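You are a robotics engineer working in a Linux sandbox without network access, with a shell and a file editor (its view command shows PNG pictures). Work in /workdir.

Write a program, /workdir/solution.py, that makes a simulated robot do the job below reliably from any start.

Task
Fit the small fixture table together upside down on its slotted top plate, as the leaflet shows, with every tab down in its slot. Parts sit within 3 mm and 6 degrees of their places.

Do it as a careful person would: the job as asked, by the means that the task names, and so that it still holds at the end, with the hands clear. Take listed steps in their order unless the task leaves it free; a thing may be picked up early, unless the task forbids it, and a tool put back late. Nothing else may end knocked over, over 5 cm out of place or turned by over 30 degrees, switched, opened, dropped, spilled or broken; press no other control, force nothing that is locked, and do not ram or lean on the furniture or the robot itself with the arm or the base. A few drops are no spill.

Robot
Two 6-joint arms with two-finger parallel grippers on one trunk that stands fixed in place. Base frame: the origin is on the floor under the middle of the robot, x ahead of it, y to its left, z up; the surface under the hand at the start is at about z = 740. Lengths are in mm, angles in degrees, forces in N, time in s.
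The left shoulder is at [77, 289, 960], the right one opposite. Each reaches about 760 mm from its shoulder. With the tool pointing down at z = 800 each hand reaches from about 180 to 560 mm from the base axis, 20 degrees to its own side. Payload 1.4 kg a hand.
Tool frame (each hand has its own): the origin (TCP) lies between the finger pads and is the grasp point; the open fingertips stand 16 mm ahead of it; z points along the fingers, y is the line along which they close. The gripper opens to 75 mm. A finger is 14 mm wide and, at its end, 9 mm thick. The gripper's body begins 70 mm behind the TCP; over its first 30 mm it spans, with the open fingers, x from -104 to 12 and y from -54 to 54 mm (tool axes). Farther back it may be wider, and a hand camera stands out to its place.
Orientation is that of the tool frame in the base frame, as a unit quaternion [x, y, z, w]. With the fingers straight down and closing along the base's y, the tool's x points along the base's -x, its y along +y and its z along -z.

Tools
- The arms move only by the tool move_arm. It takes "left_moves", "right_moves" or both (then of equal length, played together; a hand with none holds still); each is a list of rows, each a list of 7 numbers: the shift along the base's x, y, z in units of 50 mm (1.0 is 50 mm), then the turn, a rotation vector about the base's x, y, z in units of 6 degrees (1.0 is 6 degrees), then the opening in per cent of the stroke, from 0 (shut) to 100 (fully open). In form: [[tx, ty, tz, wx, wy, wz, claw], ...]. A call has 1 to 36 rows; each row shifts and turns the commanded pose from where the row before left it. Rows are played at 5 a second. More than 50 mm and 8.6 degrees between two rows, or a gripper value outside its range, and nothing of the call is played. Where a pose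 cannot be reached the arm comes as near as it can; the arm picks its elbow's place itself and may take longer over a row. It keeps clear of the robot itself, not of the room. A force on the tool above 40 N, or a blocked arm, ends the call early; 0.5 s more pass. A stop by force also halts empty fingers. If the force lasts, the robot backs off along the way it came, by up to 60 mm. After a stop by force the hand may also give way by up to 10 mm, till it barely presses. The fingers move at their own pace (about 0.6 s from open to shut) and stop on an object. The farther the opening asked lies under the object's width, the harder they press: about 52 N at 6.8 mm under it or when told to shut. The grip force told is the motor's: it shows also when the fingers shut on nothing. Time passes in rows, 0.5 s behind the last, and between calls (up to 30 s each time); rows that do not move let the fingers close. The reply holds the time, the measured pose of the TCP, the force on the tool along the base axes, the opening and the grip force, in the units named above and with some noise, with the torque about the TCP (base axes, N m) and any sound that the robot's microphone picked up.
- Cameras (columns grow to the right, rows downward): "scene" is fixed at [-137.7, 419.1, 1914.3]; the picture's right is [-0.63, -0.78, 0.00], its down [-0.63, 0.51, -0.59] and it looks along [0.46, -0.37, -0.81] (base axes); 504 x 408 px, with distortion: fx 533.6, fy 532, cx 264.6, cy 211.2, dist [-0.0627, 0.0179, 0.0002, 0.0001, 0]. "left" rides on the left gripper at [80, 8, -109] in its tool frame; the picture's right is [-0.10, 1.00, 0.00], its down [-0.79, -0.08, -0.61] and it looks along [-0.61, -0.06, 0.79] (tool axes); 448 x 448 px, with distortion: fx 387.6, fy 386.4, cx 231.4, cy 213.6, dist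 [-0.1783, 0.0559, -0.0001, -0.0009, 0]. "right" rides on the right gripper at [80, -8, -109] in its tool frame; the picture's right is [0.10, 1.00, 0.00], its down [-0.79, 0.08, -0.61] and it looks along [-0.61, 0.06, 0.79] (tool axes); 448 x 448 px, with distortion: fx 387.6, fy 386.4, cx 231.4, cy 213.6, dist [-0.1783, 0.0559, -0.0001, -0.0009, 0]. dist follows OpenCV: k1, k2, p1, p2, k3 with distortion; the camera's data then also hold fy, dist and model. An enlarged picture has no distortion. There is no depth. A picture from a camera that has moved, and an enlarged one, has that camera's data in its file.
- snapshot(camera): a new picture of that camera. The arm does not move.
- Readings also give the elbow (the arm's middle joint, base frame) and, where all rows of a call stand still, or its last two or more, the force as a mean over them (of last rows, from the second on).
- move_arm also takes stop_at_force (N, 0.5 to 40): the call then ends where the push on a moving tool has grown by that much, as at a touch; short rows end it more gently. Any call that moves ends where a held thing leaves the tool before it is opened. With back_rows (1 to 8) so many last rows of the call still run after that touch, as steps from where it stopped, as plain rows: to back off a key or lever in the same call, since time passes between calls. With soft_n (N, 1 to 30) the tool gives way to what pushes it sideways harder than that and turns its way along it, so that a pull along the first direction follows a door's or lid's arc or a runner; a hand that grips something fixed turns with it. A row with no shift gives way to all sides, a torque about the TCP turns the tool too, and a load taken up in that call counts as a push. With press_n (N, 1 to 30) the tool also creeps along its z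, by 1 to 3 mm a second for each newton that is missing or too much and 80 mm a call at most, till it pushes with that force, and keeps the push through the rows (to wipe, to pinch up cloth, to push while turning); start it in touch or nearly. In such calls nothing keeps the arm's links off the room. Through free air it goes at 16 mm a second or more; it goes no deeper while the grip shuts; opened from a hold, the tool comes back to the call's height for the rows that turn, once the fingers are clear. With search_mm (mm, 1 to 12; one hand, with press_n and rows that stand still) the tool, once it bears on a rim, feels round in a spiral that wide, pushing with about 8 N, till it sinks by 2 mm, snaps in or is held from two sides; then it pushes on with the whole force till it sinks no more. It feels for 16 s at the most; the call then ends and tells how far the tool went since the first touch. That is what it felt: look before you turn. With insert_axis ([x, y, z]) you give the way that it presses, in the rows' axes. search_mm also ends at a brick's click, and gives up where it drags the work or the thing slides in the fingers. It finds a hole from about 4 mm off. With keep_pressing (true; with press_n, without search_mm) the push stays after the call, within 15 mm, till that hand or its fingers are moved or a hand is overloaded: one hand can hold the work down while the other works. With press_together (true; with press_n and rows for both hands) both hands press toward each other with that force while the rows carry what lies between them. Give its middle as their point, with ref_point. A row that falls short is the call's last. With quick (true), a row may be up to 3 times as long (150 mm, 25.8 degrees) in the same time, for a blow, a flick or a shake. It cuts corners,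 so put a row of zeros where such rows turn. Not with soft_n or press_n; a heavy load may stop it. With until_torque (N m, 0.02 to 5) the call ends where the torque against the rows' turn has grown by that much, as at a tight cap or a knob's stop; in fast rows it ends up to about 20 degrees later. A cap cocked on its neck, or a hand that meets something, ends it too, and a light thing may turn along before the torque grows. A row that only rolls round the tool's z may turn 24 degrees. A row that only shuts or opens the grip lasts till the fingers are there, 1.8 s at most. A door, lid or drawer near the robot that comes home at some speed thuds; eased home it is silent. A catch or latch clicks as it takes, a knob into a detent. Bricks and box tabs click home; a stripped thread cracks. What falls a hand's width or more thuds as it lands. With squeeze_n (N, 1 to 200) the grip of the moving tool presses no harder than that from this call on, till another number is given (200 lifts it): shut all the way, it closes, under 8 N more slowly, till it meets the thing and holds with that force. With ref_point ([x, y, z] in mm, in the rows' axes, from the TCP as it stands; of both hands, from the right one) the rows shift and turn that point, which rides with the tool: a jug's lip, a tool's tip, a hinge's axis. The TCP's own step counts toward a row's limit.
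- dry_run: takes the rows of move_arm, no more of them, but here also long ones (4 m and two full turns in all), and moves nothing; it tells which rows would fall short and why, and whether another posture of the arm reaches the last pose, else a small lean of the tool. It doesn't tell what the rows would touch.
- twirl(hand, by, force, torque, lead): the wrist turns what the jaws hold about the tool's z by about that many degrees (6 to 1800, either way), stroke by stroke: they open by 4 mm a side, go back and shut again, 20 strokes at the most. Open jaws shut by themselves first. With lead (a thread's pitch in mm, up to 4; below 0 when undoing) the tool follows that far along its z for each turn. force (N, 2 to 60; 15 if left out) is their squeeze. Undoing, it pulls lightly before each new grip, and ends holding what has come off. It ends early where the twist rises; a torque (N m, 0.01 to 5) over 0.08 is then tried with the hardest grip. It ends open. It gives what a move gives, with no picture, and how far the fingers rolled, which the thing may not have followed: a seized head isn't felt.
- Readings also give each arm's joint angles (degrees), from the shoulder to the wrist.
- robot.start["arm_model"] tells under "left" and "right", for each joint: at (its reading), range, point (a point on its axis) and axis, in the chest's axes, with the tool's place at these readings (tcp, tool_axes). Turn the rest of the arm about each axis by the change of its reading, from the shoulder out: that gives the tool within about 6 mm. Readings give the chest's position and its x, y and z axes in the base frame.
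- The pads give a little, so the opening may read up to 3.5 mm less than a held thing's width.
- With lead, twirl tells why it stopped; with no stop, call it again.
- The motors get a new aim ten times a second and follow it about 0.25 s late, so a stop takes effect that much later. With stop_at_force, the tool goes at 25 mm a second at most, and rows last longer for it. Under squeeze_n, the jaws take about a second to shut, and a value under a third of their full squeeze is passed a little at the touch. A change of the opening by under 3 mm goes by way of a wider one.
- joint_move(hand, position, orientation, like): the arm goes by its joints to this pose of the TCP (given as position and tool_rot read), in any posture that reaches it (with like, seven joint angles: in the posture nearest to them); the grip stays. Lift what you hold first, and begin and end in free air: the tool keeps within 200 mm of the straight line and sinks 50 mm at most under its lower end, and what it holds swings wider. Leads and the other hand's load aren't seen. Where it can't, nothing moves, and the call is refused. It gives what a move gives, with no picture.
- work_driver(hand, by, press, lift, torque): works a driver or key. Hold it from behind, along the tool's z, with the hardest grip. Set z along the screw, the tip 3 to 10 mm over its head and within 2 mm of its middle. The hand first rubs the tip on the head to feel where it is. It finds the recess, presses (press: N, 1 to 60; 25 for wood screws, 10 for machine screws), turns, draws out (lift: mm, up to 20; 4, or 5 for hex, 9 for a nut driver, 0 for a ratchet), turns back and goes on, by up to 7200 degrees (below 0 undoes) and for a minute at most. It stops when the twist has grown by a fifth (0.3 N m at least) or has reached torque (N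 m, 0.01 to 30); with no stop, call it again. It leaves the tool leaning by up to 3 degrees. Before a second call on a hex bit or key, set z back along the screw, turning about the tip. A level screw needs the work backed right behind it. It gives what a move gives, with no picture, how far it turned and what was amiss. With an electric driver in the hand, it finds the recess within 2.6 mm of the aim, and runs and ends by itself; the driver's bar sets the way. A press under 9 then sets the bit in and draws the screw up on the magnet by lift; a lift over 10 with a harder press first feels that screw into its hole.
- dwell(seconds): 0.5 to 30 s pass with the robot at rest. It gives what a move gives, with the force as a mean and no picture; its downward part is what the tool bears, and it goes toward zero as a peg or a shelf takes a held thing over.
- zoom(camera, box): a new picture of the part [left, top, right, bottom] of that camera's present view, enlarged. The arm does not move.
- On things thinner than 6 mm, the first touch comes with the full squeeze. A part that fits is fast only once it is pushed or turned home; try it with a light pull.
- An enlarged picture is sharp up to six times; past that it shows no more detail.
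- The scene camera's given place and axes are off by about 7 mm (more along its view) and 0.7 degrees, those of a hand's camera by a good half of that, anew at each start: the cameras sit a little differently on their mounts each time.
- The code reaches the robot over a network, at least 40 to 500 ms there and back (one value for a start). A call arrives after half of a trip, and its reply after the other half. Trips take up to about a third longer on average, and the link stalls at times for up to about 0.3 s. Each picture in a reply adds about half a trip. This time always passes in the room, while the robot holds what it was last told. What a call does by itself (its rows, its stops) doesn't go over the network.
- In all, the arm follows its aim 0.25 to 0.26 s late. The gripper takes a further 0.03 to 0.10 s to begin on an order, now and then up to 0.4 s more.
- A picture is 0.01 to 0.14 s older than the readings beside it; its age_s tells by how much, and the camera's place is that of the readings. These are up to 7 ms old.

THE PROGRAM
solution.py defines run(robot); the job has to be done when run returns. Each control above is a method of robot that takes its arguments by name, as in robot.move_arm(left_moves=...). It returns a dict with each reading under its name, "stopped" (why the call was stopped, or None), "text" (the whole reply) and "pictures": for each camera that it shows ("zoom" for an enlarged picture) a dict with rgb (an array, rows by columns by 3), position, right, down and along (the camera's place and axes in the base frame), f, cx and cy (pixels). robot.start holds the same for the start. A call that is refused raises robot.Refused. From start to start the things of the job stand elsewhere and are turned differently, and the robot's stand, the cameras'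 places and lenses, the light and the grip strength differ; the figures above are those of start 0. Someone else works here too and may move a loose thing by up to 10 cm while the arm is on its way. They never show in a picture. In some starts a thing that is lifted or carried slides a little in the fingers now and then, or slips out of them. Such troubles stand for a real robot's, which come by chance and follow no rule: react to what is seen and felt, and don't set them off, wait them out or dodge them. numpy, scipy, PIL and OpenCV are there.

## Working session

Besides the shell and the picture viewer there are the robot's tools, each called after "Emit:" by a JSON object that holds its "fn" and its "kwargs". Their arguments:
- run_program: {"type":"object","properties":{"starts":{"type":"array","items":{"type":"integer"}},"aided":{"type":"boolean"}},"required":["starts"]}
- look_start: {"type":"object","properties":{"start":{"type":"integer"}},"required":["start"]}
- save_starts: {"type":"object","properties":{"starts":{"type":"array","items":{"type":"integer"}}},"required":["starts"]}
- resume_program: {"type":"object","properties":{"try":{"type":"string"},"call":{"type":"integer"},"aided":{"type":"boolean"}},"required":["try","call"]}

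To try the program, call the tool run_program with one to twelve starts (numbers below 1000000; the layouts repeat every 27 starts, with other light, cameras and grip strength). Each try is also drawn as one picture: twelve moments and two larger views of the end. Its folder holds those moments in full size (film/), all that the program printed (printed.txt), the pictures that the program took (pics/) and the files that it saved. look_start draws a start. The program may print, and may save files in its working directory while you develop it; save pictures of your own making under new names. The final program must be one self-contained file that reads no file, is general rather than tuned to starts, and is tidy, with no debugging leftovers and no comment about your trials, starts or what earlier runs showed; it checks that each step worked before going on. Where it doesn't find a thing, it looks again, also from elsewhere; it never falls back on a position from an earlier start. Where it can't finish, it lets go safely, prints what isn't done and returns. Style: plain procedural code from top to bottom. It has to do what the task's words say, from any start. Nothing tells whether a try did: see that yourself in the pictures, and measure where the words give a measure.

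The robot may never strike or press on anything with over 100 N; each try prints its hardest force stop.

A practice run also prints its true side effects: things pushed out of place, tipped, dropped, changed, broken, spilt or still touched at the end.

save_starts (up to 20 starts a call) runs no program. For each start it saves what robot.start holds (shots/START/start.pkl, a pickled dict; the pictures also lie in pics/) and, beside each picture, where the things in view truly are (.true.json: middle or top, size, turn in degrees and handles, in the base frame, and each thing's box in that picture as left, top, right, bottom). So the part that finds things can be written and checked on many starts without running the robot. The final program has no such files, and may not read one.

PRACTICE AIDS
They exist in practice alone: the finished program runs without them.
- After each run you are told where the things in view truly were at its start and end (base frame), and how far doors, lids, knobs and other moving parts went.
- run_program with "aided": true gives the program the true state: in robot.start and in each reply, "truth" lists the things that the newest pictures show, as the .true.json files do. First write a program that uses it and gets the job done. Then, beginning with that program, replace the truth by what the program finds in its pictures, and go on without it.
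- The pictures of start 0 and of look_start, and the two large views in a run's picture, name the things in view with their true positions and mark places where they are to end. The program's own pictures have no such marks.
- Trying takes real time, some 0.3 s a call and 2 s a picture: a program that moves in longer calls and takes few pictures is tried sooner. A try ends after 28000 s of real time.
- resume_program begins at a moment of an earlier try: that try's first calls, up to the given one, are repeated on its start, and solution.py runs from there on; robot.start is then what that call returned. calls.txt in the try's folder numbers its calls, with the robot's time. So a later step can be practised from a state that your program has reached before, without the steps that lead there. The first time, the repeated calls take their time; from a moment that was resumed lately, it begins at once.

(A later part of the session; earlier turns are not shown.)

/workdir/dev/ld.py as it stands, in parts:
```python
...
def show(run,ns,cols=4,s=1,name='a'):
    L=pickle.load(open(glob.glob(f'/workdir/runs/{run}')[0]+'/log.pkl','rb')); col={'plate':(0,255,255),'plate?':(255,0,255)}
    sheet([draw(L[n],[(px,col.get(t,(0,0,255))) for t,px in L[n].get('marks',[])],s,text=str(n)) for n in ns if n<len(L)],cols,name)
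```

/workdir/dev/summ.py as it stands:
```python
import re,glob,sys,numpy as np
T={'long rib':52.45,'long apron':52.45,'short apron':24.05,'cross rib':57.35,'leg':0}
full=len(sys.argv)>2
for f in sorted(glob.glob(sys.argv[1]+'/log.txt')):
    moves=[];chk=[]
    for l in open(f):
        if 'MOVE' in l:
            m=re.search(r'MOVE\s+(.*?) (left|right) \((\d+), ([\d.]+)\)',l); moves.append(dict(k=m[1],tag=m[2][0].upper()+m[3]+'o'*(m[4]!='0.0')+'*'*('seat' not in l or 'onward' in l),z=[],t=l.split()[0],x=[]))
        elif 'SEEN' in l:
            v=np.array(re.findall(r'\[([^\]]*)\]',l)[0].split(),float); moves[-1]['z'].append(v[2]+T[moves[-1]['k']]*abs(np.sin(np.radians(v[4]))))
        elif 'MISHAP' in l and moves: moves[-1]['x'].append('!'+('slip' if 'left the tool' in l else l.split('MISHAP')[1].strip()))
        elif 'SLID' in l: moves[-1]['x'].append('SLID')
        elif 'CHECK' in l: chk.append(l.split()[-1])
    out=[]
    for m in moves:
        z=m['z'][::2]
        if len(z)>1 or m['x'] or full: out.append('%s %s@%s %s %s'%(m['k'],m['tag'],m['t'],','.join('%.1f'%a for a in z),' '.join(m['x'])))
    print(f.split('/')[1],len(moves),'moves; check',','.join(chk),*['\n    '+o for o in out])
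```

Emit:
{"fn": "run_program", "kwargs": {"starts": [135,136,138,139,140,141,144,147,153,154,157,161]}}

```text
start 135: the program ran to its end; ended at 1447 s after 597 calls; force stops 0; side effects: none; picture: runs/044_start135/film.png
truly, at the start (base frame, mm): long rib middle [504.0, 257.0, 767.0], turned 0.0 degrees; long rib middle [504.0, 211.0, 767.0], turned 0.0 degrees; cross rib middle [544.0, -175.0, 767.0], turned 0.0 degrees; cross rib middle [544.0, -215.0, 767.0], turned 0.0 degrees; cross rib middle [544.0, -255.0, 767.0], turned 0.0 degrees; cross rib middle [544.0, -295.0, 767.0], turned 0.0 degrees; long apron middle [504.0, 349.0, 767.0], turned 0.0 degrees; long apron middle [504.0, 303.0, 767.0], turned 0.0 degrees; short apron middle [544.0, -335.0, 767.0], turned 0.0 degrees; short apron middle [544.0, -375.0, 767.0], turned 0.0 degrees; square leg middle [456.0, -459.0, 785.0], turned -9.0 degrees; square leg middle [593.0, -492.0, 785.0], turned 80.0 degrees; square leg middle [372.0, -153.0, 785.0], turned 42.0 degrees; square leg middle [423.0, -282.0, 785.0], turned -150.0 degrees; drive roll middle [409.0, -625.0, 746.0], turned -90.0 degrees; drive roll middle [409.0, -705.0, 746.0], turned -90.0 degrees
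truly, at the end (base frame, mm): long rib middle [528.0, 10.0, 761.0], turned -90.0 degrees; long rib middle [450.0, 10.0, 761.0], turned -90.0 degrees; cross rib middle [489.0, 37.0, 761.0], turned 0.0 degrees; cross rib middle [489.0, 89.0, 761.0], turned 0.0 degrees; cross rib middle [489.0, -68.0, 761.0], turned 0.0 degrees; cross rib middle [489.0, -16.0, 761.0], turned 0.0 degrees; long apron middle [565.0, 11.0, 761.0], turned -90.0 degrees; long apron middle [413.0, 10.0, 761.0], turned -90.0 degrees; short apron middle [489.0, -106.0, 761.0], turned 0.0 degrees; short apron middle [489.0, 126.0, 761.0], turned 0.0 degrees; square leg middle [431.0, 108.0, 791.0], turned 90.0 degrees; square leg middle [547.0, -87.0, 791.0], turned 90.0 degrees; square leg middle [547.0, 108.0, 791.0], turned 90.0 degrees; square leg middle [432.0, -88.0, 791.0], turned -180.0 degrees; drive roll middle [409.0, -625.0, 746.0], turned -90.0 degrees; drive roll middle [409.0, -705.0, 746.0], turned -90.0 degrees
The table is put together.

start 136: the program ran to its end; ended at 1742 s after 868 calls; force stops 0; side effects: none; picture: runs/044_start136/film.png
truly, at the start (base frame, mm): long rib middle [454.0, 407.0, 767.0], turned 0.0 degrees; long rib middle [454.0, 361.0, 767.0], turned 0.0 degrees; cross rib middle [494.0, -25.0, 767.0], turned 0.0 degrees; cross rib middle [494.0, -65.0, 767.0], turned 0.0 degrees; cross rib middle [494.0, -105.0, 767.0], turned 0.0 degrees; cross rib middle [494.0, -145.0, 767.0], turned 0.0 degrees; long apron middle [454.0, 499.0, 767.0], turned 0.0 degrees; long apron middle [454.0, 453.0, 767.0], turned 0.0 degrees; short apron middle [494.0, -185.0, 767.0], turned 0.0 degrees; short apron middle [494.0,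 -225.0, 767.0], turned 0.0 degrees; square leg middle [313.0, 68.0, 785.0], turned -120.0 degrees; square leg middle [371.0, -157.0, 785.0], turned 38.0 degrees; square leg middle [333.0, -47.0, 785.0], turned 112.0 degrees; square leg middle [283.0, -262.0, 785.0], turned -108.0 degrees; drive roll middle [359.0, -475.0, 746.0], turned -90.0 degrees; slotted top plate middle [439.0, 160.0, 743.0], turned -90.0 degrees
truly, at the end (base frame, mm): long rib middle [478.0, 160.0, 761.0], turned -90.0 degrees; long rib middle [401.0, 160.0, 761.0], turned -90.0 degrees; cross rib middle [439.0, 186.0, 761.0], turned 0.0 degrees; cross rib middle [439.0, 239.0, 761.0], turned 0.0 degrees; cross rib middle [439.0, 134.0, 761.0], turned 0.0 degrees; cross rib middle [439.0, 82.0, 761.0], turned 0.0 degrees; long apron middle [363.0, 160.0, 761.0], turned -90.0 degrees; long apron middle [515.0, 160.0, 761.0], turned -90.0 degrees; short apron middle [439.0, 276.0, 761.0], turned 0.0 degrees; short apron middle [439.0, 44.0, 761.0], turned 0.0 degrees; square leg middle [381.0, 257.0, 791.0], turned -90.0 degrees; square leg middle [355.0, -271.0, 756.0], turned 2.0 degrees; square leg middle [496.0, 257.0, 791.0], turned 180.0 degrees; square leg middle [381.0, 62.0, 791.0], turned 0.0 degrees; drive roll middle [359.0, -475.0, 746.0], turned -90.0 degrees; drive roll middle [359.0, -555.0, 746.0], turned -90.0 degrees
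273 s: the right arm was stopped: stopped in row 24 (right hand): the held thing left the tool; the commanded pose is now the measured one
859 s: the fingers did not get down over a leg
1142 s: no leg is to be seen
1261 s: no leg is to be seen
1408 s: no leg is to be seen
1553 s: no leg is to be seen
1702 s: no leg is to be seen
Not fitted: leg

start 138: the program ran to its end; ended at 1066 s after 498 calls; force stops 0; side effects: none; picture: runs/044_start138/film.png
truly, at the start (base frame, mm): long rib middle [454.0, 357.0, 767.0], turned 0.0 degrees; long rib middle [454.0, 311.0, 767.0], turned 0.0 degrees; cross rib middle [494.0, -75.0, 767.0], turned 0.0 degrees; cross rib middle [494.0, -115.0, 767.0], turned 0.0 degrees; cross rib middle [494.0, -155.0, 767.0], turned 0.0 degrees; cross rib middle [494.0, -195.0, 767.0], turned 0.0 degrees; long apron middle [454.0, 449.0, 767.0], turned 0.0 degrees; long apron middle [454.0, 403.0, 767.0], turned 0.0 degrees; short apron middle [494.0, -235.0, 767.0], turned 0.0 degrees; short apron middle [494.0, -275.0, 767.0], turned 0.0 degrees; square leg middle [369.0, -117.0, 785.0], turned 4.0 degrees; square leg middle [307.0, 100.0, 785.0], turned -69.0 degrees; square leg middle [289.0, 41.0, 785.0], turned -138.0 degrees; square leg middle [368.0, -62.0, 785.0], turned 28.0 degrees; drive roll middle [359.0, -525.0, 746.0], turned -90.0 degrees; slotted top plate middle [439.0, 110.0, 743.0], turned -90.0 degrees
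truly, at the end (base frame, mm): long rib middle [478.0, 110.0, 761.0], turned -90.0 degrees; long rib middle [400.0, 110.0, 761.0], turned -90.0 degrees; cross rib middle [439.0, 189.0, 761.0], turned 0.0 degrees; cross rib middle [439.0, 31.0, 761.0], turned 0.0 degrees; cross rib middle [439.0, 84.0, 761.0], turned 0.0 degrees; cross rib middle [439.0, 136.0, 761.0], turned 0.0 degrees; long apron middle [363.0, 110.0, 761.0], turned -90.0 degrees; long apron middle [515.0, 110.0, 761.0], turned -90.0 degrees; short apron middle [439.0, 226.0, 761.0], turned 0.0 degrees; short apron middle [439.0, -6.0, 761.0], turned 0.0 degrees; square leg middle [497.0, 207.0, 791.0], turned 90.0 degrees; square leg middle [381.0, 207.0, 791.0], turned -91.0 degrees; square leg middle [497.0, 12.0, 791.0], turned -90.0 degrees; square leg middle [381.0, 12.0, 791.0], turned 0.0 degrees; drive roll middle [359.0, -525.0, 746.0], turned -90.0 degrees; drive roll middle [359.0, -605.0, 746.0], turned -90.0 degrees
387 s: the right arm was stopped: stopped in row 11 (right hand): the held thing left the tool; the commanded pose is now the measured one
The table is put together.

start 139: the program ran to its end; ended at 1395 s after 621 calls; force stops 0; side effects: none; picture: runs/044_start139/film.png
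truly, at the start (base frame, mm): long rib middle [454.0, 307.0, 767.0], turned 0.0 degrees; long rib middle [454.0, 261.0, 767.0], turned 0.0 degrees; cross rib middle [494.0, -125.0, 767.0], turned 0.0 degrees; cross rib middle [494.0, -165.0, 767.0], turned 0.0 degrees; cross rib middle [494.0, -205.0, 767.0], turned 0.0 degrees; cross rib middle [494.0, -245.0, 767.0], turned 0.0 degrees; long apron middle [454.0, 399.0, 767.0], turned 0.0 degrees; long apron middle [454.0, 353.0, 767.0], turned 0.0 degrees; short apron middle [494.0, -285.0, 767.0], turned 0.0 degrees; short apron middle [494.0, -325.0, 767.0], turned 0.0 degrees; square leg middle [336.0, -451.0, 785.0], turned 77.0 degrees; square leg middle [523.0, -424.0, 785.0], turned -1.0 degrees; square leg middle [292.0, -62.0, 785.0], turned 145.0 degrees; square leg middle [292.0, -125.0, 785.0], turned -166.0 degrees; drive roll middle [359.0, -575.0, 746.0], turned -90.0 degrees; slotted top plate middle [439.0, 60.0, 743.0], turned -90.0 degrees
truly, at the end (base frame, mm): long rib middle [478.0, 60.0, 761.0], turned -90.0 degrees; long rib middle [400.0, 60.0, 761.0], turned -90.0 degrees; cross rib middle [439.0, 86.0, 761.0], turned 0.0 degrees; cross rib middle [439.0, -18.0, 761.0], turned 0.0 degrees; cross rib middle [439.0, 34.0, 761.0], turned 0.0 degrees; cross rib middle [439.0, 139.0, 761.0], turned 0.0 degrees; long apron middle [450.0, 376.0, 764.0], turned -3.0 degrees; long apron middle [515.0, 60.0, 761.0], turned -90.0 degrees; short apron middle [494.0, -285.0, 767.0], turned 0.0 degrees; short apron middle [532.0, -325.0, 767.0], turned 0.0 degrees; square leg middle [336.0, -451.0, 785.0], turned 77.0 degrees; square leg middle [523.0, -424.0, 785.0], turned -1.0 degrees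; square leg middle [292.0, -62.0, 785.0], turned 145.0 degrees; square leg middle [292.0, -125.0, 785.0], turned -166.0 degrees; drive roll middle [359.0, -575.0, 746.0], turned -90.0 degrees; drive roll middle [359.0, -655.0, 746.0], turned -90.0 degrees
568 s: the left arm was stopped: stopped in row 11 (left hand): the held thing left the tool; the commanded pose is now the measured one
580 s: a long apron is not where it was
724 s: no long apron is to be seen
1180 s: a long apron does not go into its seat
1387 s: a long apron is not where it was
Not fitted: long apron, short apron, short apron, leg, leg, leg, leg

start 140: the program ran to its end; ended at 935 s after 460 calls; force stops 0; side effects: none; picture: runs/044_start140/film.png
truly, at the start (base frame, mm): long rib middle [404.0, 357.0, 767.0], turned 0.0 degrees; long rib middle [404.0, 311.0, 767.0], turned 0.0 degrees; cross rib middle [444.0, -75.0, 767.0], turned 0.0 degrees; cross rib middle [444.0, -115.0, 767.0], turned 0.0 degrees; cross rib middle [444.0, -155.0, 767.0], turned 0.0 degrees; cross rib middle [444.0, -195.0, 767.0], turned 0.0 degrees; long apron middle [404.0, 449.0, 767.0], turned 0.0 degrees; long apron middle [404.0, 403.0, 767.0], turned 0.0 degrees; short apron middle [444.0, -235.0, 767.0], turned 0.0 degrees; short apron middle [444.0, -275.0, 767.0], turned 0.0 degrees; square leg middle [245.0, -306.0, 785.0], turned 52.0 degrees; square leg middle [552.0, 99.0, 785.0], turned -91.0 degrees; square leg middle [360.0, -425.0, 785.0], turned 119.0 degrees; square leg middle [239.0, -73.0, 785.0], turned 59.0 degrees; slotted top plate middle [389.0, 110.0, 743.0], turned -90.0 degrees; leaflet middle [724.0, 17.0, 873.0], turned -99.0 degrees
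truly, at the end (base frame, mm): long rib middle [428.0, 110.0, 761.0], turned -90.0 degrees; long rib middle [350.0, 110.0, 761.0], turned -90.0 degrees; cross rib middle [389.0, 189.0, 761.0], turned 0.0 degrees; cross rib middle [389.0, 136.0, 761.0], turned 0.0 degrees; cross rib middle [389.0, 32.0, 761.0], turned 0.0 degrees; cross rib middle [389.0, 84.0, 761.0], turned 0.0 degrees; long apron middle [313.0, 110.0, 761.0], turned -90.0 degrees; long apron middle [465.0, 110.0, 761.0], turned -90.0 degrees; short apron middle [389.0, 226.0, 761.0], turned 0.0 degrees; short apron middle [389.0, -6.0, 761.0], turned 0.0 degrees; square leg middle [446.0, 13.0, 791.0], turned 90.0 degrees; square leg middle [446.0, 207.0, 791.0], turned -90.0 degrees; square leg middle [332.0, 13.0, 791.0], turned -90.0 degrees; square leg middle [332.0, 207.0, 791.0], turned 89.0 degrees; drive roll middle [309.0, -525.0, 746.0], turned -90.0 degrees; pressure arm middle [396.0, -550.0, 754.0], turned -86.0 degrees
The table is put together.

start 141: the program ran to its end; ended at 916 s after 451 calls; force stops 0; side effects: none; picture: runs/044_start141/film.png
truly, at the start (base frame, mm): long rib middle [454.0, 357.0, 767.0], turned 0.0 degrees; long rib middle [454.0, 311.0, 767.0], turned 0.0 degrees; cross rib middle [494.0, -75.0, 767.0], turned 0.0 degrees; cross rib middle [494.0, -115.0, 767.0], turned 0.0 degrees; cross rib middle [494.0, -155.0, 767.0], turned 0.0 degrees; cross rib middle [494.0, -195.0, 767.0], turned 0.0 degrees; long apron middle [454.0, 449.0, 767.0], turned 0.0 degrees; long apron middle [454.0, 403.0, 767.0], turned 0.0 degrees; short apron middle [494.0, -235.0, 767.0], turned 0.0 degrees; short apron middle [494.0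, -275.0, 767.0], turned 0.0 degrees; square leg middle [603.0, 67.0, 785.0], turned 166.0 degrees; square leg middle [390.0, -341.0, 785.0], turned 38.0 degrees; square leg middle [305.0, -330.0, 785.0], turned -169.0 degrees; drive roll middle [359.0, -525.0, 746.0], turned -90.0 degrees; slotted top plate middle [439.0, 110.0, 743.0], turned -90.0 degrees; drive roll middle [359.0, -605.0, 746.0], turned -90.0 degrees
truly, at the end (base frame, mm): long rib middle [478.0, 110.0, 761.0], turned -90.0 degrees; long rib middle [401.0, 110.0, 761.0], turned -90.0 degrees; cross rib middle [439.0, 189.0, 761.0], turned 0.0 degrees; cross rib middle [439.0, 136.0, 761.0], turned 0.0 degrees; cross rib middle [439.0, 84.0, 761.0], turned 0.0 degrees; cross rib middle [439.0, 32.0, 761.0], turned 0.0 degrees; long apron middle [363.0, 110.0, 761.0], turned -90.0 degrees; long apron middle [515.0, 110.0, 761.0], turned -90.0 degrees; short apron middle [439.0, 226.0, 761.0], turned 0.0 degrees; short apron middle [439.0, -6.0, 761.0], turned 0.0 degrees; square leg middle [496.0, 207.0, 791.0], turned 180.0 degrees; square leg middle [381.0, 12.0, 791.0], turned 90.0 degrees; square leg middle [382.0, 207.0, 791.0], turned 0.0 degrees; square leg middle [497.0, 12.0, 791.0], turned -180.0 degrees; drive roll middle [359.0, -525.0, 746.0], turned -90.0 degrees; drive roll middle [359.0, -605.0, 746.0], turned -90.0 degrees
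The table is put together.

start 144: the program ran to its end; ended at 1003 s after 484 calls; force stops 0; side effects: none; picture: runs/044_start144/film.png
truly, at the start (base frame, mm): long rib middle [504.0, 307.0, 767.0], turned 0.0 degrees; long rib middle [504.0, 261.0, 767.0], turned 0.0 degrees; cross rib middle [544.0, -125.0, 767.0], turned 0.0 degrees; cross rib middle [544.0, -165.0, 767.0], turned 0.0 degrees; cross rib middle [544.0, -205.0, 767.0], turned 0.0 degrees; cross rib middle [544.0, -245.0, 767.0], turned 0.0 degrees; long apron middle [504.0, 399.0, 767.0], turned 0.0 degrees; long apron middle [504.0, 353.0, 767.0], turned 0.0 degrees; short apron middle [544.0, -285.0, 767.0], turned 0.0 degrees; short apron middle [544.0, -325.0, 767.0], turned 0.0 degrees; square leg middle [423.0, -155.0, 785.0], turned 143.0 degrees; square leg middle [335.0, -299.0, 785.0], turned -117.0 degrees; square leg middle [369.0, -43.0, 785.0], turned 95.0 degrees; square leg middle [413.0, -365.0, 785.0], turned -135.0 degrees; drive roll middle [409.0, -575.0, 746.0], turned -90.0 degrees; drive roll middle [409.0, -655.0, 746.0], turned -90.0 degrees
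truly, at the end (base frame, mm): long rib middle [450.0, 60.0, 761.0], turned -90.0 degrees; long rib middle [528.0, 60.0, 761.0], turned -90.0 degrees; cross rib middle [489.0, 138.0, 761.0], turned 0.0 degrees; cross rib middle [489.0, 86.0, 761.0], turned 0.0 degrees; cross rib middle [489.0, -19.0, 761.0], turned 0.0 degrees; cross rib middle [489.0, 34.0, 761.0], turned 0.0 degrees; long apron middle [565.0, 60.0, 761.0], turned -90.0 degrees; long apron middle [413.0, 60.0, 761.0], turned -90.0 degrees; short apron middle [489.0, -56.0, 761.0], turned 0.0 degrees; short apron middle [489.0, 176.0, 761.0], turned 0.0 degrees; square leg middle [547.0, 157.0, 791.0], turned -180.0 degrees; square leg middle [546.0, -38.0, 791.0], turned -90.0 degrees; square leg middle [432.0, 157.0, 791.0], turned -180.0 degrees; square leg middle [431.0, -38.0, 791.0], turned -90.0 degrees; drive roll middle [409.0, -575.0, 746.0], turned -90.0 degrees; drive roll middle [409.0, -655.0, 746.0], turned -90.0 degrees
The table is put together.

start 147: the program ran to its end; ended at 914 s after 437 calls; force stops 0; side effects: none; picture: runs/044_start147/film.png
truly, at the start (base frame, mm): long rib middle [454.0, 307.0, 767.0], turned 0.0 degrees; long rib middle [454.0, 261.0, 767.0], turned 0.0 degrees; cross rib middle [494.0, -125.0, 767.0], turned 0.0 degrees; cross rib middle [494.0, -165.0, 767.0], turned 0.0 degrees; cross rib middle [494.0, -205.0, 767.0], turned 0.0 degrees; cross rib middle [494.0, -245.0, 767.0], turned 0.0 degrees; long apron middle [454.0, 399.0, 767.0], turned 0.0 degrees; long apron middle [454.0, 353.0, 767.0], turned 0.0 degrees; short apron middle [494.0, -285.0, 767.0], turned 0.0 degrees; short apron middle [494.0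, -325.0, 767.0], turned 0.0 degrees; square leg middle [336.0, -166.0, 785.0], turned 74.0 degrees; square leg middle [317.0, -105.0, 785.0], turned 129.0 degrees; square leg middle [600.0, 16.0, 785.0], turned 60.0 degrees; square leg middle [351.0, -346.0, 785.0], turned 0.0 degrees; drive roll middle [359.0, -575.0, 746.0], turned -90.0 degrees; pressure arm middle [446.0, -600.0, 754.0], turned -86.0 degrees
truly, at the end (base frame, mm): long rib middle [478.0, 60.0, 761.0], turned -90.0 degrees; long rib middle [401.0, 60.0, 761.0], turned -90.0 degrees; cross rib middle [439.0, 34.0, 761.0], turned 0.0 degrees; cross rib middle [439.0, -19.0, 761.0], turned 0.0 degrees; cross rib middle [439.0, 86.0, 761.0], turned 0.0 degrees; cross rib middle [439.0, 138.0, 761.0], turned 0.0 degrees; long apron middle [363.0, 60.0, 761.0], turned -90.0 degrees; long apron middle [515.0, 60.0, 761.0], turned -90.0 degrees; short apron middle [439.0, -56.0, 761.0], turned 0.0 degrees; short apron middle [439.0, 176.0, 761.0], turned 0.0 degrees; square leg middle [381.0, 157.0, 791.0], turned 180.0 degrees; square leg middle [381.0, -38.0, 791.0], turned 90.0 degrees; square leg middle [497.0, 157.0, 791.0], turned 90.0 degrees; square leg middle [497.0, -38.0, 791.0], turned 0.0 degrees; drive roll middle [359.0, -575.0, 746.0], turned -90.0 degrees; drive roll middle [359.0, -655.0, 746.0], turned -90.0 degrees
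The table is put together.

start 153: the program ran to its end; ended at 997 s after 450 calls; force stops 0; side effects: none; picture: runs/044_start153/film.png
truly, at the start (base frame, mm): long rib middle [504.0, 257.0, 767.0], turned 0.0 degrees; long rib middle [504.0, 211.0, 767.0], turned 0.0 degrees; cross rib middle [544.0, -175.0, 767.0], turned 0.0 degrees; cross rib middle [544.0, -215.0, 767.0], turned 0.0 degrees; cross rib middle [544.0, -255.0, 767.0], turned 0.0 degrees; cross rib middle [544.0, -295.0, 767.0], turned 0.0 degrees; long apron middle [504.0, 349.0, 767.0], turned 0.0 degrees; long apron middle [504.0, 303.0, 767.0], turned 0.0 degrees; short apron middle [544.0, -335.0, 767.0], turned 0.0 degrees; short apron middle [544.0, -375.0, 767.0], turned 0.0 degrees; square leg middle [361.0, 29.0, 785.0], turned -54.0 degrees; square leg middle [371.0, -486.0, 785.0], turned 35.0 degrees; square leg middle [388.0, -406.0, 785.0], turned 95.0 degrees; square leg middle [533.0, -470.0, 785.0], turned 24.0 degrees; drive roll middle [409.0, -625.0, 746.0], turned -90.0 degrees; drive roll middle [409.0, -705.0, 746.0], turned -90.0 degrees
truly, at the end (base frame, mm): long rib middle [528.0, 10.0, 761.0], turned -90.0 degrees; long rib middle [450.0, 10.0, 761.0], turned -90.0 degrees; cross rib middle [489.0, 89.0, 761.0], turned 0.0 degrees; cross rib middle [489.0, 36.0, 761.0], turned 0.0 degrees; cross rib middle [489.0, -16.0, 761.0], turned 0.0 degrees; cross rib middle [489.0, -69.0, 761.0], turned 0.0 degrees; long apron middle [565.0, 10.0, 761.0], turned -90.0 degrees; long apron middle [413.0, 10.0, 761.0], turned -90.0 degrees; short apron middle [489.0, 126.0, 761.0], turned 0.0 degrees; short apron middle [489.0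, -106.0, 761.0], turned 0.0 degrees; square leg middle [547.0, 107.0, 791.0], turned 0.0 degrees; square leg middle [431.0, -88.0, 791.0], turned 90.0 degrees; square leg middle [546.0, -88.0, 791.0], turned 180.0 degrees; square leg middle [431.0, 107.0, 791.0], turned 90.0 degrees; drive roll middle [409.0, -625.0, 746.0], turned -90.0 degrees; drive roll middle [409.0, -705.0, 746.0], turned -90.0 degrees
224 s: the left arm was stopped: stopped in row 9 (left hand): the held thing left the tool; the commanded pose is now the measured one
872 s: the right arm was stopped: stopped in row 10 (right hand): the held thing left the tool; the commanded pose is now the measured one
The table is put together.

start 154: the program ran to its end; ended at 1804 s after 833 calls; force stops 0; side effects: none; picture: runs/044_start154/film.png
truly, at the start (base frame, mm): long rib middle [404.0, 307.0, 767.0], turned 0.0 degrees; long rib middle [404.0, 261.0, 767.0], turned 0.0 degrees; cross rib middle [444.0, -125.0, 767.0], turned 0.0 degrees; cross rib middle [444.0, -165.0, 767.0], turned 0.0 degrees; cross rib middle [444.0, -205.0, 767.0], turned 0.0 degrees; cross rib middle [444.0, -245.0, 767.0], turned 0.0 degrees; long apron middle [404.0, 399.0, 767.0], turned 0.0 degrees; long apron middle [404.0, 353.0, 767.0], turned 0.0 degrees; short apron middle [444.0, -285.0, 767.0], turned 0.0 degrees; short apron middle [444.0, -325.0, 767.0], turned 0.0 degrees; square leg middle [217.0, -51.0, 785.0], turned -18.0 degrees; square leg middle [306.0, -264.0, 785.0], turned -77.0 degrees; square leg middle [419.0, -443.0, 785.0], turned -55.0 degrees; square leg middle [313.0, -379.0, 785.0], turned -1.0 degrees; slotted top plate middle [389.0, 60.0, 743.0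], turned -90.0 degrees; drive roll middle [309.0, -575.0, 746.0], turned -90.0 degrees
truly, at the end (base frame, mm): long rib middle [350.0, 60.0, 761.0], turned -90.0 degrees; long rib middle [428.0, 60.0, 761.0], turned -90.0 degrees; cross rib middle [389.0, 34.0, 761.0], turned 0.0 degrees; cross rib middle [389.0, 139.0, 761.0], turned 0.0 degrees; cross rib middle [389.0, 86.0, 761.0], turned 0.0 degrees; cross rib middle [389.0, -18.0, 761.0], turned 0.0 degrees; long apron middle [313.0, 60.0, 761.0], turned -90.0 degrees; long apron middle [465.0, 60.0, 761.0], turned -90.0 degrees; short apron middle [389.0, -56.0, 761.0], turned 0.0 degrees; short apron middle [389.0, 176.0, 761.0], turned 0.0 degrees; square leg middle [447.0, 157.0, 791.0], turned 90.0 degrees; square leg middle [446.0, -38.0, 791.0], turned -90.0 degrees; square leg middle [386.0, -394.0, 756.0], turned -55.0 degrees; square leg middle [331.0, -38.0, 791.0], turned 0.0 degrees; drive roll middle [309.0, -575.0, 746.0], turned -90.0 degrees; pressure arm middle [396.0, -600.0, 754.0], turned -86.0 degrees
847 s: the right arm was stopped: stopped in row 10 (right hand): the held thing left the tool; the commanded pose is now the measured one
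910 s: a leg is not where it was
1126 s: no leg is to be seen
1264 s: no leg is to be seen
1430 s: no leg is to be seen
1595 s: no leg is to be seen
1763 s: no leg is to be seen
Not fitted: leg

start 157: the program ran to its end; ended at 1020 s after 453 calls; force stops 0; side effects: none; picture: runs/044_start157/film.png
truly, at the start (base frame, mm): long rib middle [504.0, 357.0, 767.0], turned 0.0 degrees; long rib middle [504.0, 311.0, 767.0], turned 0.0 degrees; cross rib middle [544.0, -75.0, 767.0], turned 0.0 degrees; cross rib middle [544.0, -115.0, 767.0], turned 0.0 degrees; cross rib middle [544.0, -155.0, 767.0], turned 0.0 degrees; cross rib middle [544.0, -195.0, 767.0], turned 0.0 degrees; long apron middle [504.0, 449.0, 767.0], turned 0.0 degrees; long apron middle [504.0, 403.0, 767.0], turned 0.0 degrees; short apron middle [544.0, -235.0, 767.0], turned 0.0 degrees; short apron middle [544.0, -275.0, 767.0], turned 0.0 degrees; square leg middle [614.0, -13.0, 785.0], turned -76.0 degrees; square leg middle [354.0, -194.0, 785.0], turned 26.0 degrees; square leg middle [439.0, -332.0, 785.0], turned 141.0 degrees; square leg middle [321.0, 17.0, 785.0], turned -70.0 degrees; drive roll middle [409.0, -525.0, 746.0], turned -90.0 degrees; drive roll middle [409.0, -605.0, 746.0], turned -90.0 degrees
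truly, at the end (base frame, mm): long rib middle [528.0, 110.0, 761.0], turned -90.0 degrees; long rib middle [450.0, 110.0, 761.0], turned -90.0 degrees; cross rib middle [489.0, 188.0, 761.0], turned 0.0 degrees; cross rib middle [489.0, 136.0, 761.0], turned 0.0 degrees; cross rib middle [489.0, 84.0, 761.0], turned 0.0 degrees; cross rib middle [489.0, 31.0, 761.0], turned 0.0 degrees; long apron middle [413.0, 110.0, 761.0], turned -90.0 degrees; long apron middle [565.0, 110.0, 761.0], turned -90.0 degrees; short apron middle [489.0, 226.0, 761.0], turned 0.0 degrees; short apron middle [489.0, -6.0, 761.0], turned 0.0 degrees; square leg middle [547.0, 207.0, 791.0], turned 0.0 degrees; square leg middle [547.0, 12.0, 791.0], turned 90.0 degrees; square leg middle [431.0, 12.0, 791.0], turned -180.0 degrees; square leg middle [431.0, 207.0, 791.0], turned 0.0 degrees; drive roll middle [409.0, -525.0, 746.0], turned -90.0 degrees; drive roll middle [409.0, -605.0, 746.0], turned -90.0 degrees
The table is put together.

start 161: the program ran to its end; ended at 1062 s after 504 calls; force stops 0; side effects: none; picture: runs/044_start161/film.png
truly, at the start (base frame, mm): long rib middle [504.0, 357.0, 767.0], turned 0.0 degrees; long rib middle [504.0, 311.0, 767.0], turned 0.0 degrees; cross rib middle [544.0, -75.0, 767.0], turned 0.0 degrees; cross rib middle [544.0, -115.0, 767.0], turned 0.0 degrees; cross rib middle [544.0, -155.0, 767.0], turned 0.0 degrees; cross rib middle [544.0, -195.0, 767.0], turned 0.0 degrees; long apron middle [504.0, 449.0, 767.0], turned 0.0 degrees; long apron middle [504.0, 403.0, 767.0], turned 0.0 degrees; short apron middle [544.0, -235.0, 767.0], turned 0.0 degrees; short apron middle [544.0, -275.0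, 767.0], turned 0.0 degrees; square leg middle [342.0, -119.0, 785.0], turned 176.0 degrees; square leg middle [340.0, 31.0, 785.0], turned 24.0 degrees; square leg middle [418.0, -265.0, 785.0], turned 4.0 degrees; square leg middle [413.0, -176.0, 785.0], turned -110.0 degrees; drive roll middle [409.0, -525.0, 746.0], turned -90.0 degrees; drive roll middle [409.0, -605.0, 746.0], turned -90.0 degrees
truly, at the end (base frame, mm): long rib middle [528.0, 110.0, 761.0], turned -90.0 degrees; long rib middle [450.0, 110.0, 761.0], turned -90.0 degrees; cross rib middle [489.0, 188.0, 761.0], turned 0.0 degrees; cross rib middle [489.0, 136.0, 761.0], turned 0.0 degrees; cross rib middle [489.0, 84.0, 761.0], turned 0.0 degrees; cross rib middle [489.0, 31.0, 761.0], turned 0.0 degrees; long apron middle [413.0, 110.0, 761.0], turned -90.0 degrees; long apron middle [565.0, 110.0, 761.0], turned -90.0 degrees; short apron middle [489.0, 226.0, 761.0], turned 0.0 degrees; short apron middle [489.0, -6.0, 761.0], turned 0.0 degrees; square leg middle [547.0, 207.0, 791.0], turned -90.0 degrees; square leg middle [432.0, 207.0, 791.0], turned 90.0 degrees; square leg middle [431.0, 12.0, 791.0], turned 0.0 degrees; square leg middle [547.0, 12.0, 791.0], turned 0.0 degrees; drive roll middle [409.0, -525.0, 746.0], turned -90.0 degrees; drive roll middle [409.0, -605.0, 746.0], turned -90.0 degrees
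The table is put together.
```

```bash
cd /workdir; python3 dev/summ.py 'runs/044*'; grep -n -A14 'MOVE leg' runs/044_start136/log.txt | sed -n 1,200p | grep -B22 -A3 'did not get' | cut -c1-170
```

```text
044_start135 17 moves; check 2,1,0 
    long rib L35o@133.8 11.4,1.2  
    cross rib R12@428.1 14.1,13.6,13.9,13.3,13.2,13.0  
    leg R35@1145.3 32.9,34.1,32.3,-1.4  
    leg R20@1314.5 35.6,35.4,-1.0 
044_start136 19 moves; check  
    leg R20*@238.0  !slip 
    leg R35@844.0  !the fingers did not get down over a leg 
    leg R20@1096.8 0.0 !no leg is to be seen !no leg is to be seen !no leg is to be seen !no leg is to be seen !no leg is to be seen
044_start138 19 moves; check 0 
    leg R20*@350.7  !slip
044_start139 11 moves; check  
    long apron L20@548.9  !slip 
    long apron L20@573.4  !a long apron is not where it was !no long apron is to be seen 
    long apron R20@899.7 3.5,3.1,3.4,3.0,2.9,3.3,3.3,4.4 !a long apron does not go into its seat 
    long apron R12@1349.7  !a long apron is not where it was
044_start140 15 moves; check 0 
    leg R20@755.6 36.0,-0.6  
    leg L20@846.5 37.4,-0.4 
044_start141 15 moves; check 0 
    cross rib L42@233.4 18.8,-0.6 
044_start144 18 moves; check 0
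044_start147 15 moves; check 1,0
044_start153 17 moves; check 1,0 
    long rib L35@205.4  !slip 
    leg R28@848.6  !slip
044_start154 16 moves; check  
    leg R20@824.3  !slip 
    leg R28@899.5  !a leg is not where it was 
    leg R20@1048.9 -0.8 !no leg is to be seen !no leg is to be seen !no leg is to be seen !no leg is to be seen !no leg is to be seen
044_start157 16 moves; check 0 
    leg L20@922.3 35.6,-1.0 
044_start161 19 moves; check 0 
    leg L20@977.3 36.1,-0.5 
```

```bash
cd /workdir; cat dev/ld.py; cat dev/ed.py; grep -B14 -A12 'left the tool' runs/044_start154/log.txt | cut -c1-170
```

```text
import glob,pickle,sys,os,time
os.environ['OMP_NUM_THREADS']='1'
for f in sorted(glob.glob('/workdir/src/[1-8]*.py')): exec(compile(open(f).read(),f,'exec'))
np.set_printoptions(precision=2,suppress=True,linewidth=170)
def start_of(i): return pickle.load(open(f'/workdir/shots/{i}/start.pkl','rb'))
def log_of(n): return pickle.load(open(glob.glob(f'/workdir/runs/{n:03d}_*/log.pkl')[0],'rb'))
def draw(pic,items,s=2,mask=False,text=''):
    im=cv2.resize(pic['rgb'][:,:,::-1],None,fx=s,fy=s,interpolation=cv2.INTER_CUBIC)
    if mask:
        cs,_=cv2.findContours(cv2.resize(pic['hidden'].astype(np.uint8),None,fx=s,fy=s,interpolation=0),cv2.RETR_LIST,cv2.CHAIN_APPROX_NONE); cv2.drawContours(im,cs,-1,(255,0,255),1)
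    for px,col in items:
        for u in px:
            if np.isfinite(u).all(): cv2.circle(im,tuple((((u+.5)*s-.5)*8).astype(int).tolist()),8,col,-1,cv2.LINE_AA,3)
    if text: cv2.putText(im,text,(3,14),0,0.45,(0,255,255),1)
    return im
def sheet(ims,cols,name='a'):
    H=max(i.shape[0] for i in ims); W=max(i.shape[1] for i in ims); M=np.zeros((H*((len(ims)+cols-1)//cols),W*cols,3),np.uint8)
    for k,i in enumerate(ims): M[k//cols*H:k//cols*H+i.shape[0],k%cols*W:k%cols*W+i.shape[1]]=i
    cv2.imwrite(f'/workdir/view/{name}.png',M)
import json
def pic_of(run,name,arm=None,opening=5):
    f=glob.glob(f'/workdir/runs/{run}*/pics/{name}.json')[0]; p=json.load(open(f)); p['rgb']=cv2.imread(f[:-4]+'png')[:,:,::-1].copy()
    if arm:
        prepare(p,arm,opening); p['read']=camera_pose(p)@inv(arm['mount']); p['camera']=to_true(arm,p['read'])@true_mount(arm)
    return p
def run_of(pattern):
    d=glob.glob(f'/workdir/runs/{pattern}')[0]; return pickle.load(open(d+'/state2.pkl' if os.path.exists(d+'/state2.pkl') else d+'/state.pkl','rb')),pickle.load(open(d+'/log.pkl','rb'))
def ready(job,p,recal=True):
    arm=[a for a in job['arms'] if a['side']==p['side']][0]; p=dict(p); prepare(p,arm,p['opening'])
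    if recal: p['camera']=model_pose(arm,p['joints'],joint_load(dict(arm,held=p.get('held')),p['joints']),arm['errors'])@true_mount(arm)
    return arm,p
def NOTE(*a): pass
def show(run,ns,cols=4,s=1,name='a'):
    L=pickle.load(open(glob.glob(f'/workdir/runs/{run}')[0]+'/log.pkl','rb')); col={'plate':(0,255,255),'plate?':(255,0,255)}
    sheet([draw(L[n],[(px,col.get(t,(0,0,255))) for t,px in L[n].get('marks',[])],s,text=str(n)) for n in ns if n<len(L)],cols,name)
def sub(f,a,b,count=1):
    f='/workdir/src/'+f; s=open(f).read(); assert a in s,(f,a); open(f,'w').write(s.replace(a,b,count))
def cut(f,start,end,new):
    f='/workdir/src/'+f; s=open(f).read(); i=s.index(start); j=s.index(end,i+1) if end else len(s); open(f,'w').write(s[:i]+new+s[j:])
 814.0   feel  [0.  0.  4.2 0.  0.  0. ] -> [ 0.5 -0.5 -0.2 -0.1  0.3 -0.1]
 815.4   feel  [0. 0. 0. 0. 0. 0.] -> [ 0.3 -0.3 -0.7 -0.   0.3 -0.1]
 815.4 plate #86 0.93 103 [-0.4 -0.2 -0.1  0.  -0.2  0.1] [0.2 0.1 0.2]
 815.4 held #86 0.65 70 [-0.4 -0.3  0.6  0.  -0.   0. ]
 815.4   SEEN  [-0.1 -0.6 -0.4  0.   0.7 -0.3]
 824.3 plate #87 0.97 318 [ 0.4 -0.   0.4  0.1 -0.1 -0.1] [0.1 0.1 0.3]
 824.3 seat #87 1.00 96 [ 0.3 -0.4  0.1  0.   0.1  0. ]
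---- call 366
 824.3 MOVE  leg right (20, 0.0) [ 411.9 -448.7] [447.7 -42.4] seat 
 835.3 inspect #88 leg 1.00 [ 1.3  0.5  0.   0.   0.  -0. ] [ 0.   0.   0.  -0.  -0.1  0. ]
 838.4 there #89 0.93 [ 0.8 -1.4  0.8 -0.   0.   0.1]
 841.1 above  [-0.1 -1.2  2.9  0.2  0.2 -0.2]
 844.0 grasp  [-1.1  0.4 -1.3  0.1  0.   0.1] 30.9
 844.0 held #90 0.74 80 [ 0.7  0.1  0.8 -0.  -0.6  0.1]
 847.4 MISHAP  the right arm was stopped: stopped in row 10 (right hand): the held thing left the tool; the commanded pose is now the measured one
---- call 379
 852.6 MOVE  leg right (20, 0.0) [ 303.3 -267.4] [447.7 -42.4] seat 
 862.1 inspect #91 leg 0.93 [ 0.6  0.5  0.   0.   0.  -0.1] [ 0.   0.  -0.3 -0.  -0.1  0. ]
 865.2 there #92 0.94 [ 0.2 -0.   0.1 -0.  -0.  -0.3]
 867.9 above  [ 1.1  0.6  2.6  0.  -0.2 -0.1]
 870.7 grasp  [-0.2 -0.2  0.2 -0.2  0.1 -0.1] 30.9
 870.7 held #93 0.63 68 [ 0.7  0.3  0.6 -0.  -0.4 -0.1]
 877.2 held #94 0.71 77 [ 0.3  0.3  0.9 -0.  -0.3 -0.1]
 877.2 plate #94 0.84 97 [ 0.3 -1.6 -0.8 -0.1 -0.  -0.2] [0.3 0.1 0.3]
 879.5   feel  [-3.5  3.5 47.5  4.   4.   0. ] -> [-3.2  2.5 47.7  3.8  3.7 -0.2]
 881.5   feel  [-3.5  3.5 34.5  4.   4.   0. ] -> [-7.   1.8 35.3  3.7  4.6  0.1]
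 883.8   feel  [ 2.  -2.  32.5  4.   4.   0. ] -> [ 1.4 -5.5 27.   3.4  4.4 -0.2]
```

```bash
cd /workdir; grep -B12 -A6 'did not get' runs/044_start136/log.txt | cut -c1-170; grep -n 'MOVE' runs/044_start136/log.txt | cut -c1-120; ls runs/044_start136/film | head -30; grep -n 'MOVE\|MISHAP' runs/044_start139/log.txt | cut -c1-150
```

```text
 832.9   feel  [ 9.8  0.2 -4.2  0.   0.   0. ] -> [ 5.2 -2.7 -0.6 -1.   0.3 -0.2]
 834.7   feel  [-6.2  0.2 -4.2  0.   0.   0. ] -> [-0.7  2.4 -1.   0.5 -0.4  0.1]
 835.9   feel  [ 1.8  0.2 -4.2  0.   0.   0. ] -> [ 2.5 -0.6 -1.6 -0.1 -0.3 -0.1]
 835.9   TUG  5.9 z -2.2
 844.0 plate #93 0.96 285 [ 0.1  1.   1.6  0.1  0.1 -0. ] [0.1 0.2 0.3]
 844.0 seat #93 1.00 82 [-0.1  0.2  0.1 -0.   0.1 -0. ]
---- call 386
 844.0 MOVE  leg right (35, 0.0) [ 270.5 -272.2] [496.1  43.2] seat 
 853.7 inspect #94 leg 0.99 [ 0.9 -2.3  0.   0.   0.  -0.6] [ 0.  -0.   1.6 -0.  -0.2  0. ]
 856.4 there #95 0.99 [-0.7  0.5  0.6  0.   0.   0.7]
 858.2 above  [ 0.5  0.2 11.8  0.2 -0.2  0.2]
 859.3 above2  [ 0.5 -0.  11.8  0.2 -0.2  0.2]
 859.3 MISHAP  the fingers did not get down over a leg
---- call 472
 975.0 MOVE  leg left (20, 0.0) [ 268.9 -180.9] [503.8 237.9] seat 
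1017.5 inspect #134 leg 1.00 [ 0.9 -2.6  0.   0.   0.  -0.7] [ 0.   0.  -0.5  0.   0.   0. ]
1020.1 there #135 0.80 [ 0.6 -0.9 -0.5 -0.   0.  -0.4]
1022.4 above  [ 0.1  0.   2.7  0.1 -0.1 -0.1]
1024.7 grasp  [-1.4  0.5  0.2 -0.1  0.   0.1] 31.2
2: 118.3 MOVE  long rib left (20, 0.0) [464.5 389.4] [481.4 141.8] seat 
26: 188.8 MOVE  long rib left (20, 0.0) [463.5 343.4] [404.5 145.3] seat 
50: 238.0 MOVE  leg right (20, 0.0) [ 362.9 -171.5] [ 342. -352.]  
58: 277.7 MOVE  leg left (20, 0.0) [329.4 -59.4] [ 270. -184.]  
66: 318.1 MOVE  leg right (20, 0.0) [311.6  56.4] [294. 176.]  
74: 366.8 MOVE  leg left (20, 0.0) [292.6 173.4] [294. 320.]  
82: 412.6 MOVE  cross rib right (35, 0.0) [ 488.6 -124.7] [442.2 118. ] seat 
102: 468.3 MOVE  cross rib left (35, 0.0) [489.4 -84.5] [447.  220.7] seat 
120: 521.2 MOVE  cross rib left (28, 0.0) [491.  -44.2] [444.3 170. ] seat 
137: 557.4 MOVE  cross rib right (20, 0.0) [ 488.4 -165.3] [439.9  65.1] seat 
154: 596.3 MOVE  long apron left (20, 0.0) [471.8 435.3] [518.2 140.6] seat 
178: 649.3 MOVE  long apron left (20, 0.0) [470.5 480.8] [367.  146.4] seat 
201: 695.6 MOVE  short apron right (20, 0.0) [ 486.6 -204.6] [438.4  28.3] seat onward
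222: 743.8 MOVE  short apron left (20, 0.0) [439.6  25.5] [447.2 257.4] seat 
246: 796.3 MOVE  short apron right (20, 0.0) [ 485.8 -244.6] [439.   28.1] seat 
269: 844.0 MOVE  leg right (35, 0.0) [ 270.5 -272.2] [496.1  43.2] seat 
276: 975.0 MOVE  leg left (20, 0.0) [ 268.9 -180.9] [503.8 237.9] seat 
296:1053.1 MOVE  leg left (12, 0.0) [288.3 318.8] [389.5 243.3] seat 
317:1096.8 MOVE  leg right (20, 0.0) [ 270.1 -271.8] [381.9  48.5] seat 
00_0s.png
01_50s.png
02_110s.png
03_181s.png
04_273s.png
05_409s.png
06_571s.png
07_793s.png
08_1088s.png
09_1292s.png
10_1517s.png
11_1742s.png
2: 134.5 MOVE  long rib left (20, 0.0) [458.6 300.5] [478.6  51.6] seat 
28: 221.9 MOVE  long rib left (20, 0.0) [457.6 254.6] [401.7  53.4] seat 
52: 280.3 MOVE  cross rib right (35, 0.0) [ 490.5 -254.4] [442.2 131.1] seat 
70: 339.7 MOVE  cross rib right (12, 0.0) [ 491.6 -174. ] [437.7 -26.1] seat 
87: 381.4 MOVE  cross rib right (20, 0.0) [ 492.2 -135. ] [440.2  79.2] seat 
104: 428.5 MOVE  cross rib right (20, 0.0) [ 491.4 -214.1] [439.2  25.6] seat 
123: 477.4 MOVE  long apron left (20, 0.0) [461.4 346.2] [516.7  50.2] seat 
148: 548.9 MOVE  long apron left (20, 0.0) [461.6 392.1] [364.3  54.3] seat 
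153: 568.3 MISHAP  the left arm was stopped: stopped in row 11 (left hand): the held thing left the tool; the commanded pose is now the measured one
155: 573.4 MOVE  long apron left (20, 0.0) [462.3 393.3] [364.3  54.3] seat 
156: 579.7 MISHAP  a long apron is not where it was
157: 724.3 MISHAP  no long apron is to be seen
159: 899.7 MOVE  long apron right (20, 0.0) [ 456.1 -334.6] [364.3  54.3] seat 
313:1180.0 MISHAP  a long apron does not go into its seat
322:1349.7 MOVE  long apron right (12, 0.0) [ 456.1 -294.1] [362.9  54.8] seat 
323:1386.7 MISHAP  a long apron is not where it was
```

```bash
cd /workdir; python3 - <<'E'
exec(open('dev/ld.py').read())
show('044_start136',[19,20,21,22,23,94,95,96],4,1)
E
sed -n 50,82p runs/044_start136/log.txt | cut -c1-160
```

```text
 238.0 MOVE  leg right (20, 0.0) [ 362.9 -171.5] [ 342. -352.]  
 260.2 inspect #38 leg 1.00 [0.1 0.7 0.  0.  0.  0.2] [ 0.   0.   0.8 -0.  -0.1  0.1]
 262.8 there #39 1.00 [-0.1 -0.4  0.4  0.  -0.1  0.1]
 265.1 above  [ 0.5  0.3  2.7 -0.1 -0.5  0.1]
 267.5 grasp  [ 0.1  0.4  0.9 -0.1 -0.4 -0. ] 31.1
 267.5 held #40 0.90 97 [-0.2  0.4  1.2 -0.1 -0.1 -0.1]
 273.4 MISHAP  the right arm was stopped: stopped in row 24 (right hand): the held thing left the tool; the commanded pose is now the measured one
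---- call 125
 277.7 MOVE  leg left (20, 0.0) [329.4 -59.4] [ 270. -184.]  
 299.4 inspect #41 leg 1.00 [-0.4 -2.3  0.   0.   0.   0. ] [-0.   0.  -1.  -0.   0.1  0.1]
 302.0 there #42 0.81 [ 0.2 -1.4 -0.3 -0.   0.2  0.1]
 304.2 above  [ 1.3 -0.8  3.1 -0.2 -0.3 -0.1]
 306.1 grasp  [-1.4  0.7  1.8  0.1 -0.1  0.1] 31.0
 306.1 held #43 0.70 76 [ 0.2 -0.1  0.9 -0.  -0.3  0. ]
 313.4   feel  [0. 0. 0. 0. 0. 0.] -> [-3.5 -2.2 -1.4 -0.7  0.7 -0. ]
---- call 139
 318.1 MOVE  leg right (20, 0.0) [311.6  56.4] [294. 176.]  
 346.7 inspect #44 leg 0.97 [ 0.  -0.8  0.   0.   0.  -0.6] [ 0.   0.  -0.8 -0.   0.   0.2]
 349.3 there #45 0.94 [-0.6 -0.7  0.2 -0.  -0.   0.1]
 351.5 above  [ 0.4  0.5  2.5  0.1 -0.4  0. ]
 353.9 grasp  [-0.8 -0.2  1.3 -0.4 -0.1 -0.2] 31.3
 353.9 held #46 0.82 89 [-0.3  0.4  0.7 -0.1 -0.2  0. ]
 362.2   feel  [0. 0. 0. 0. 0. 0.] -> [-3.8  2.2 -1.2  0.5  0.8  0.1]
---- call 154
 366.8 MOVE  leg left (20, 0.0) [292.6 173.4] [294. 320.]  
 393.3 inspect #47 leg 0.99 [1.8 0.3 0.  0.  0.  0.4] [ 0.  -0.  -0.1  0.  -0.   0.1]
 396.0 there #48 0.97 [ 0.3  0.6  0.7 -0.  -0.  -0.1]
 398.3 above  [ 0.4 -0.4  2.6 -0.1 -0.  -0.1]
 400.6 grasp  [-0.7 -0.1 -0.1 -0.   0.   0. ] 31.2
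 400.6 held #49 0.88 95 [ 1.3  0.   0.8 -0.  -0.4  0. ]
 408.2   feel  [0. 0. 0. 0. 0. 0.] -> [-3.6 -0.5  0.5 -0.1  0.6  0.2]
---- call 169
 412.6 MOVE  cross rib right (35, 0.0) [ 488.6 -124.7] [442.2 118. ] seat 
```

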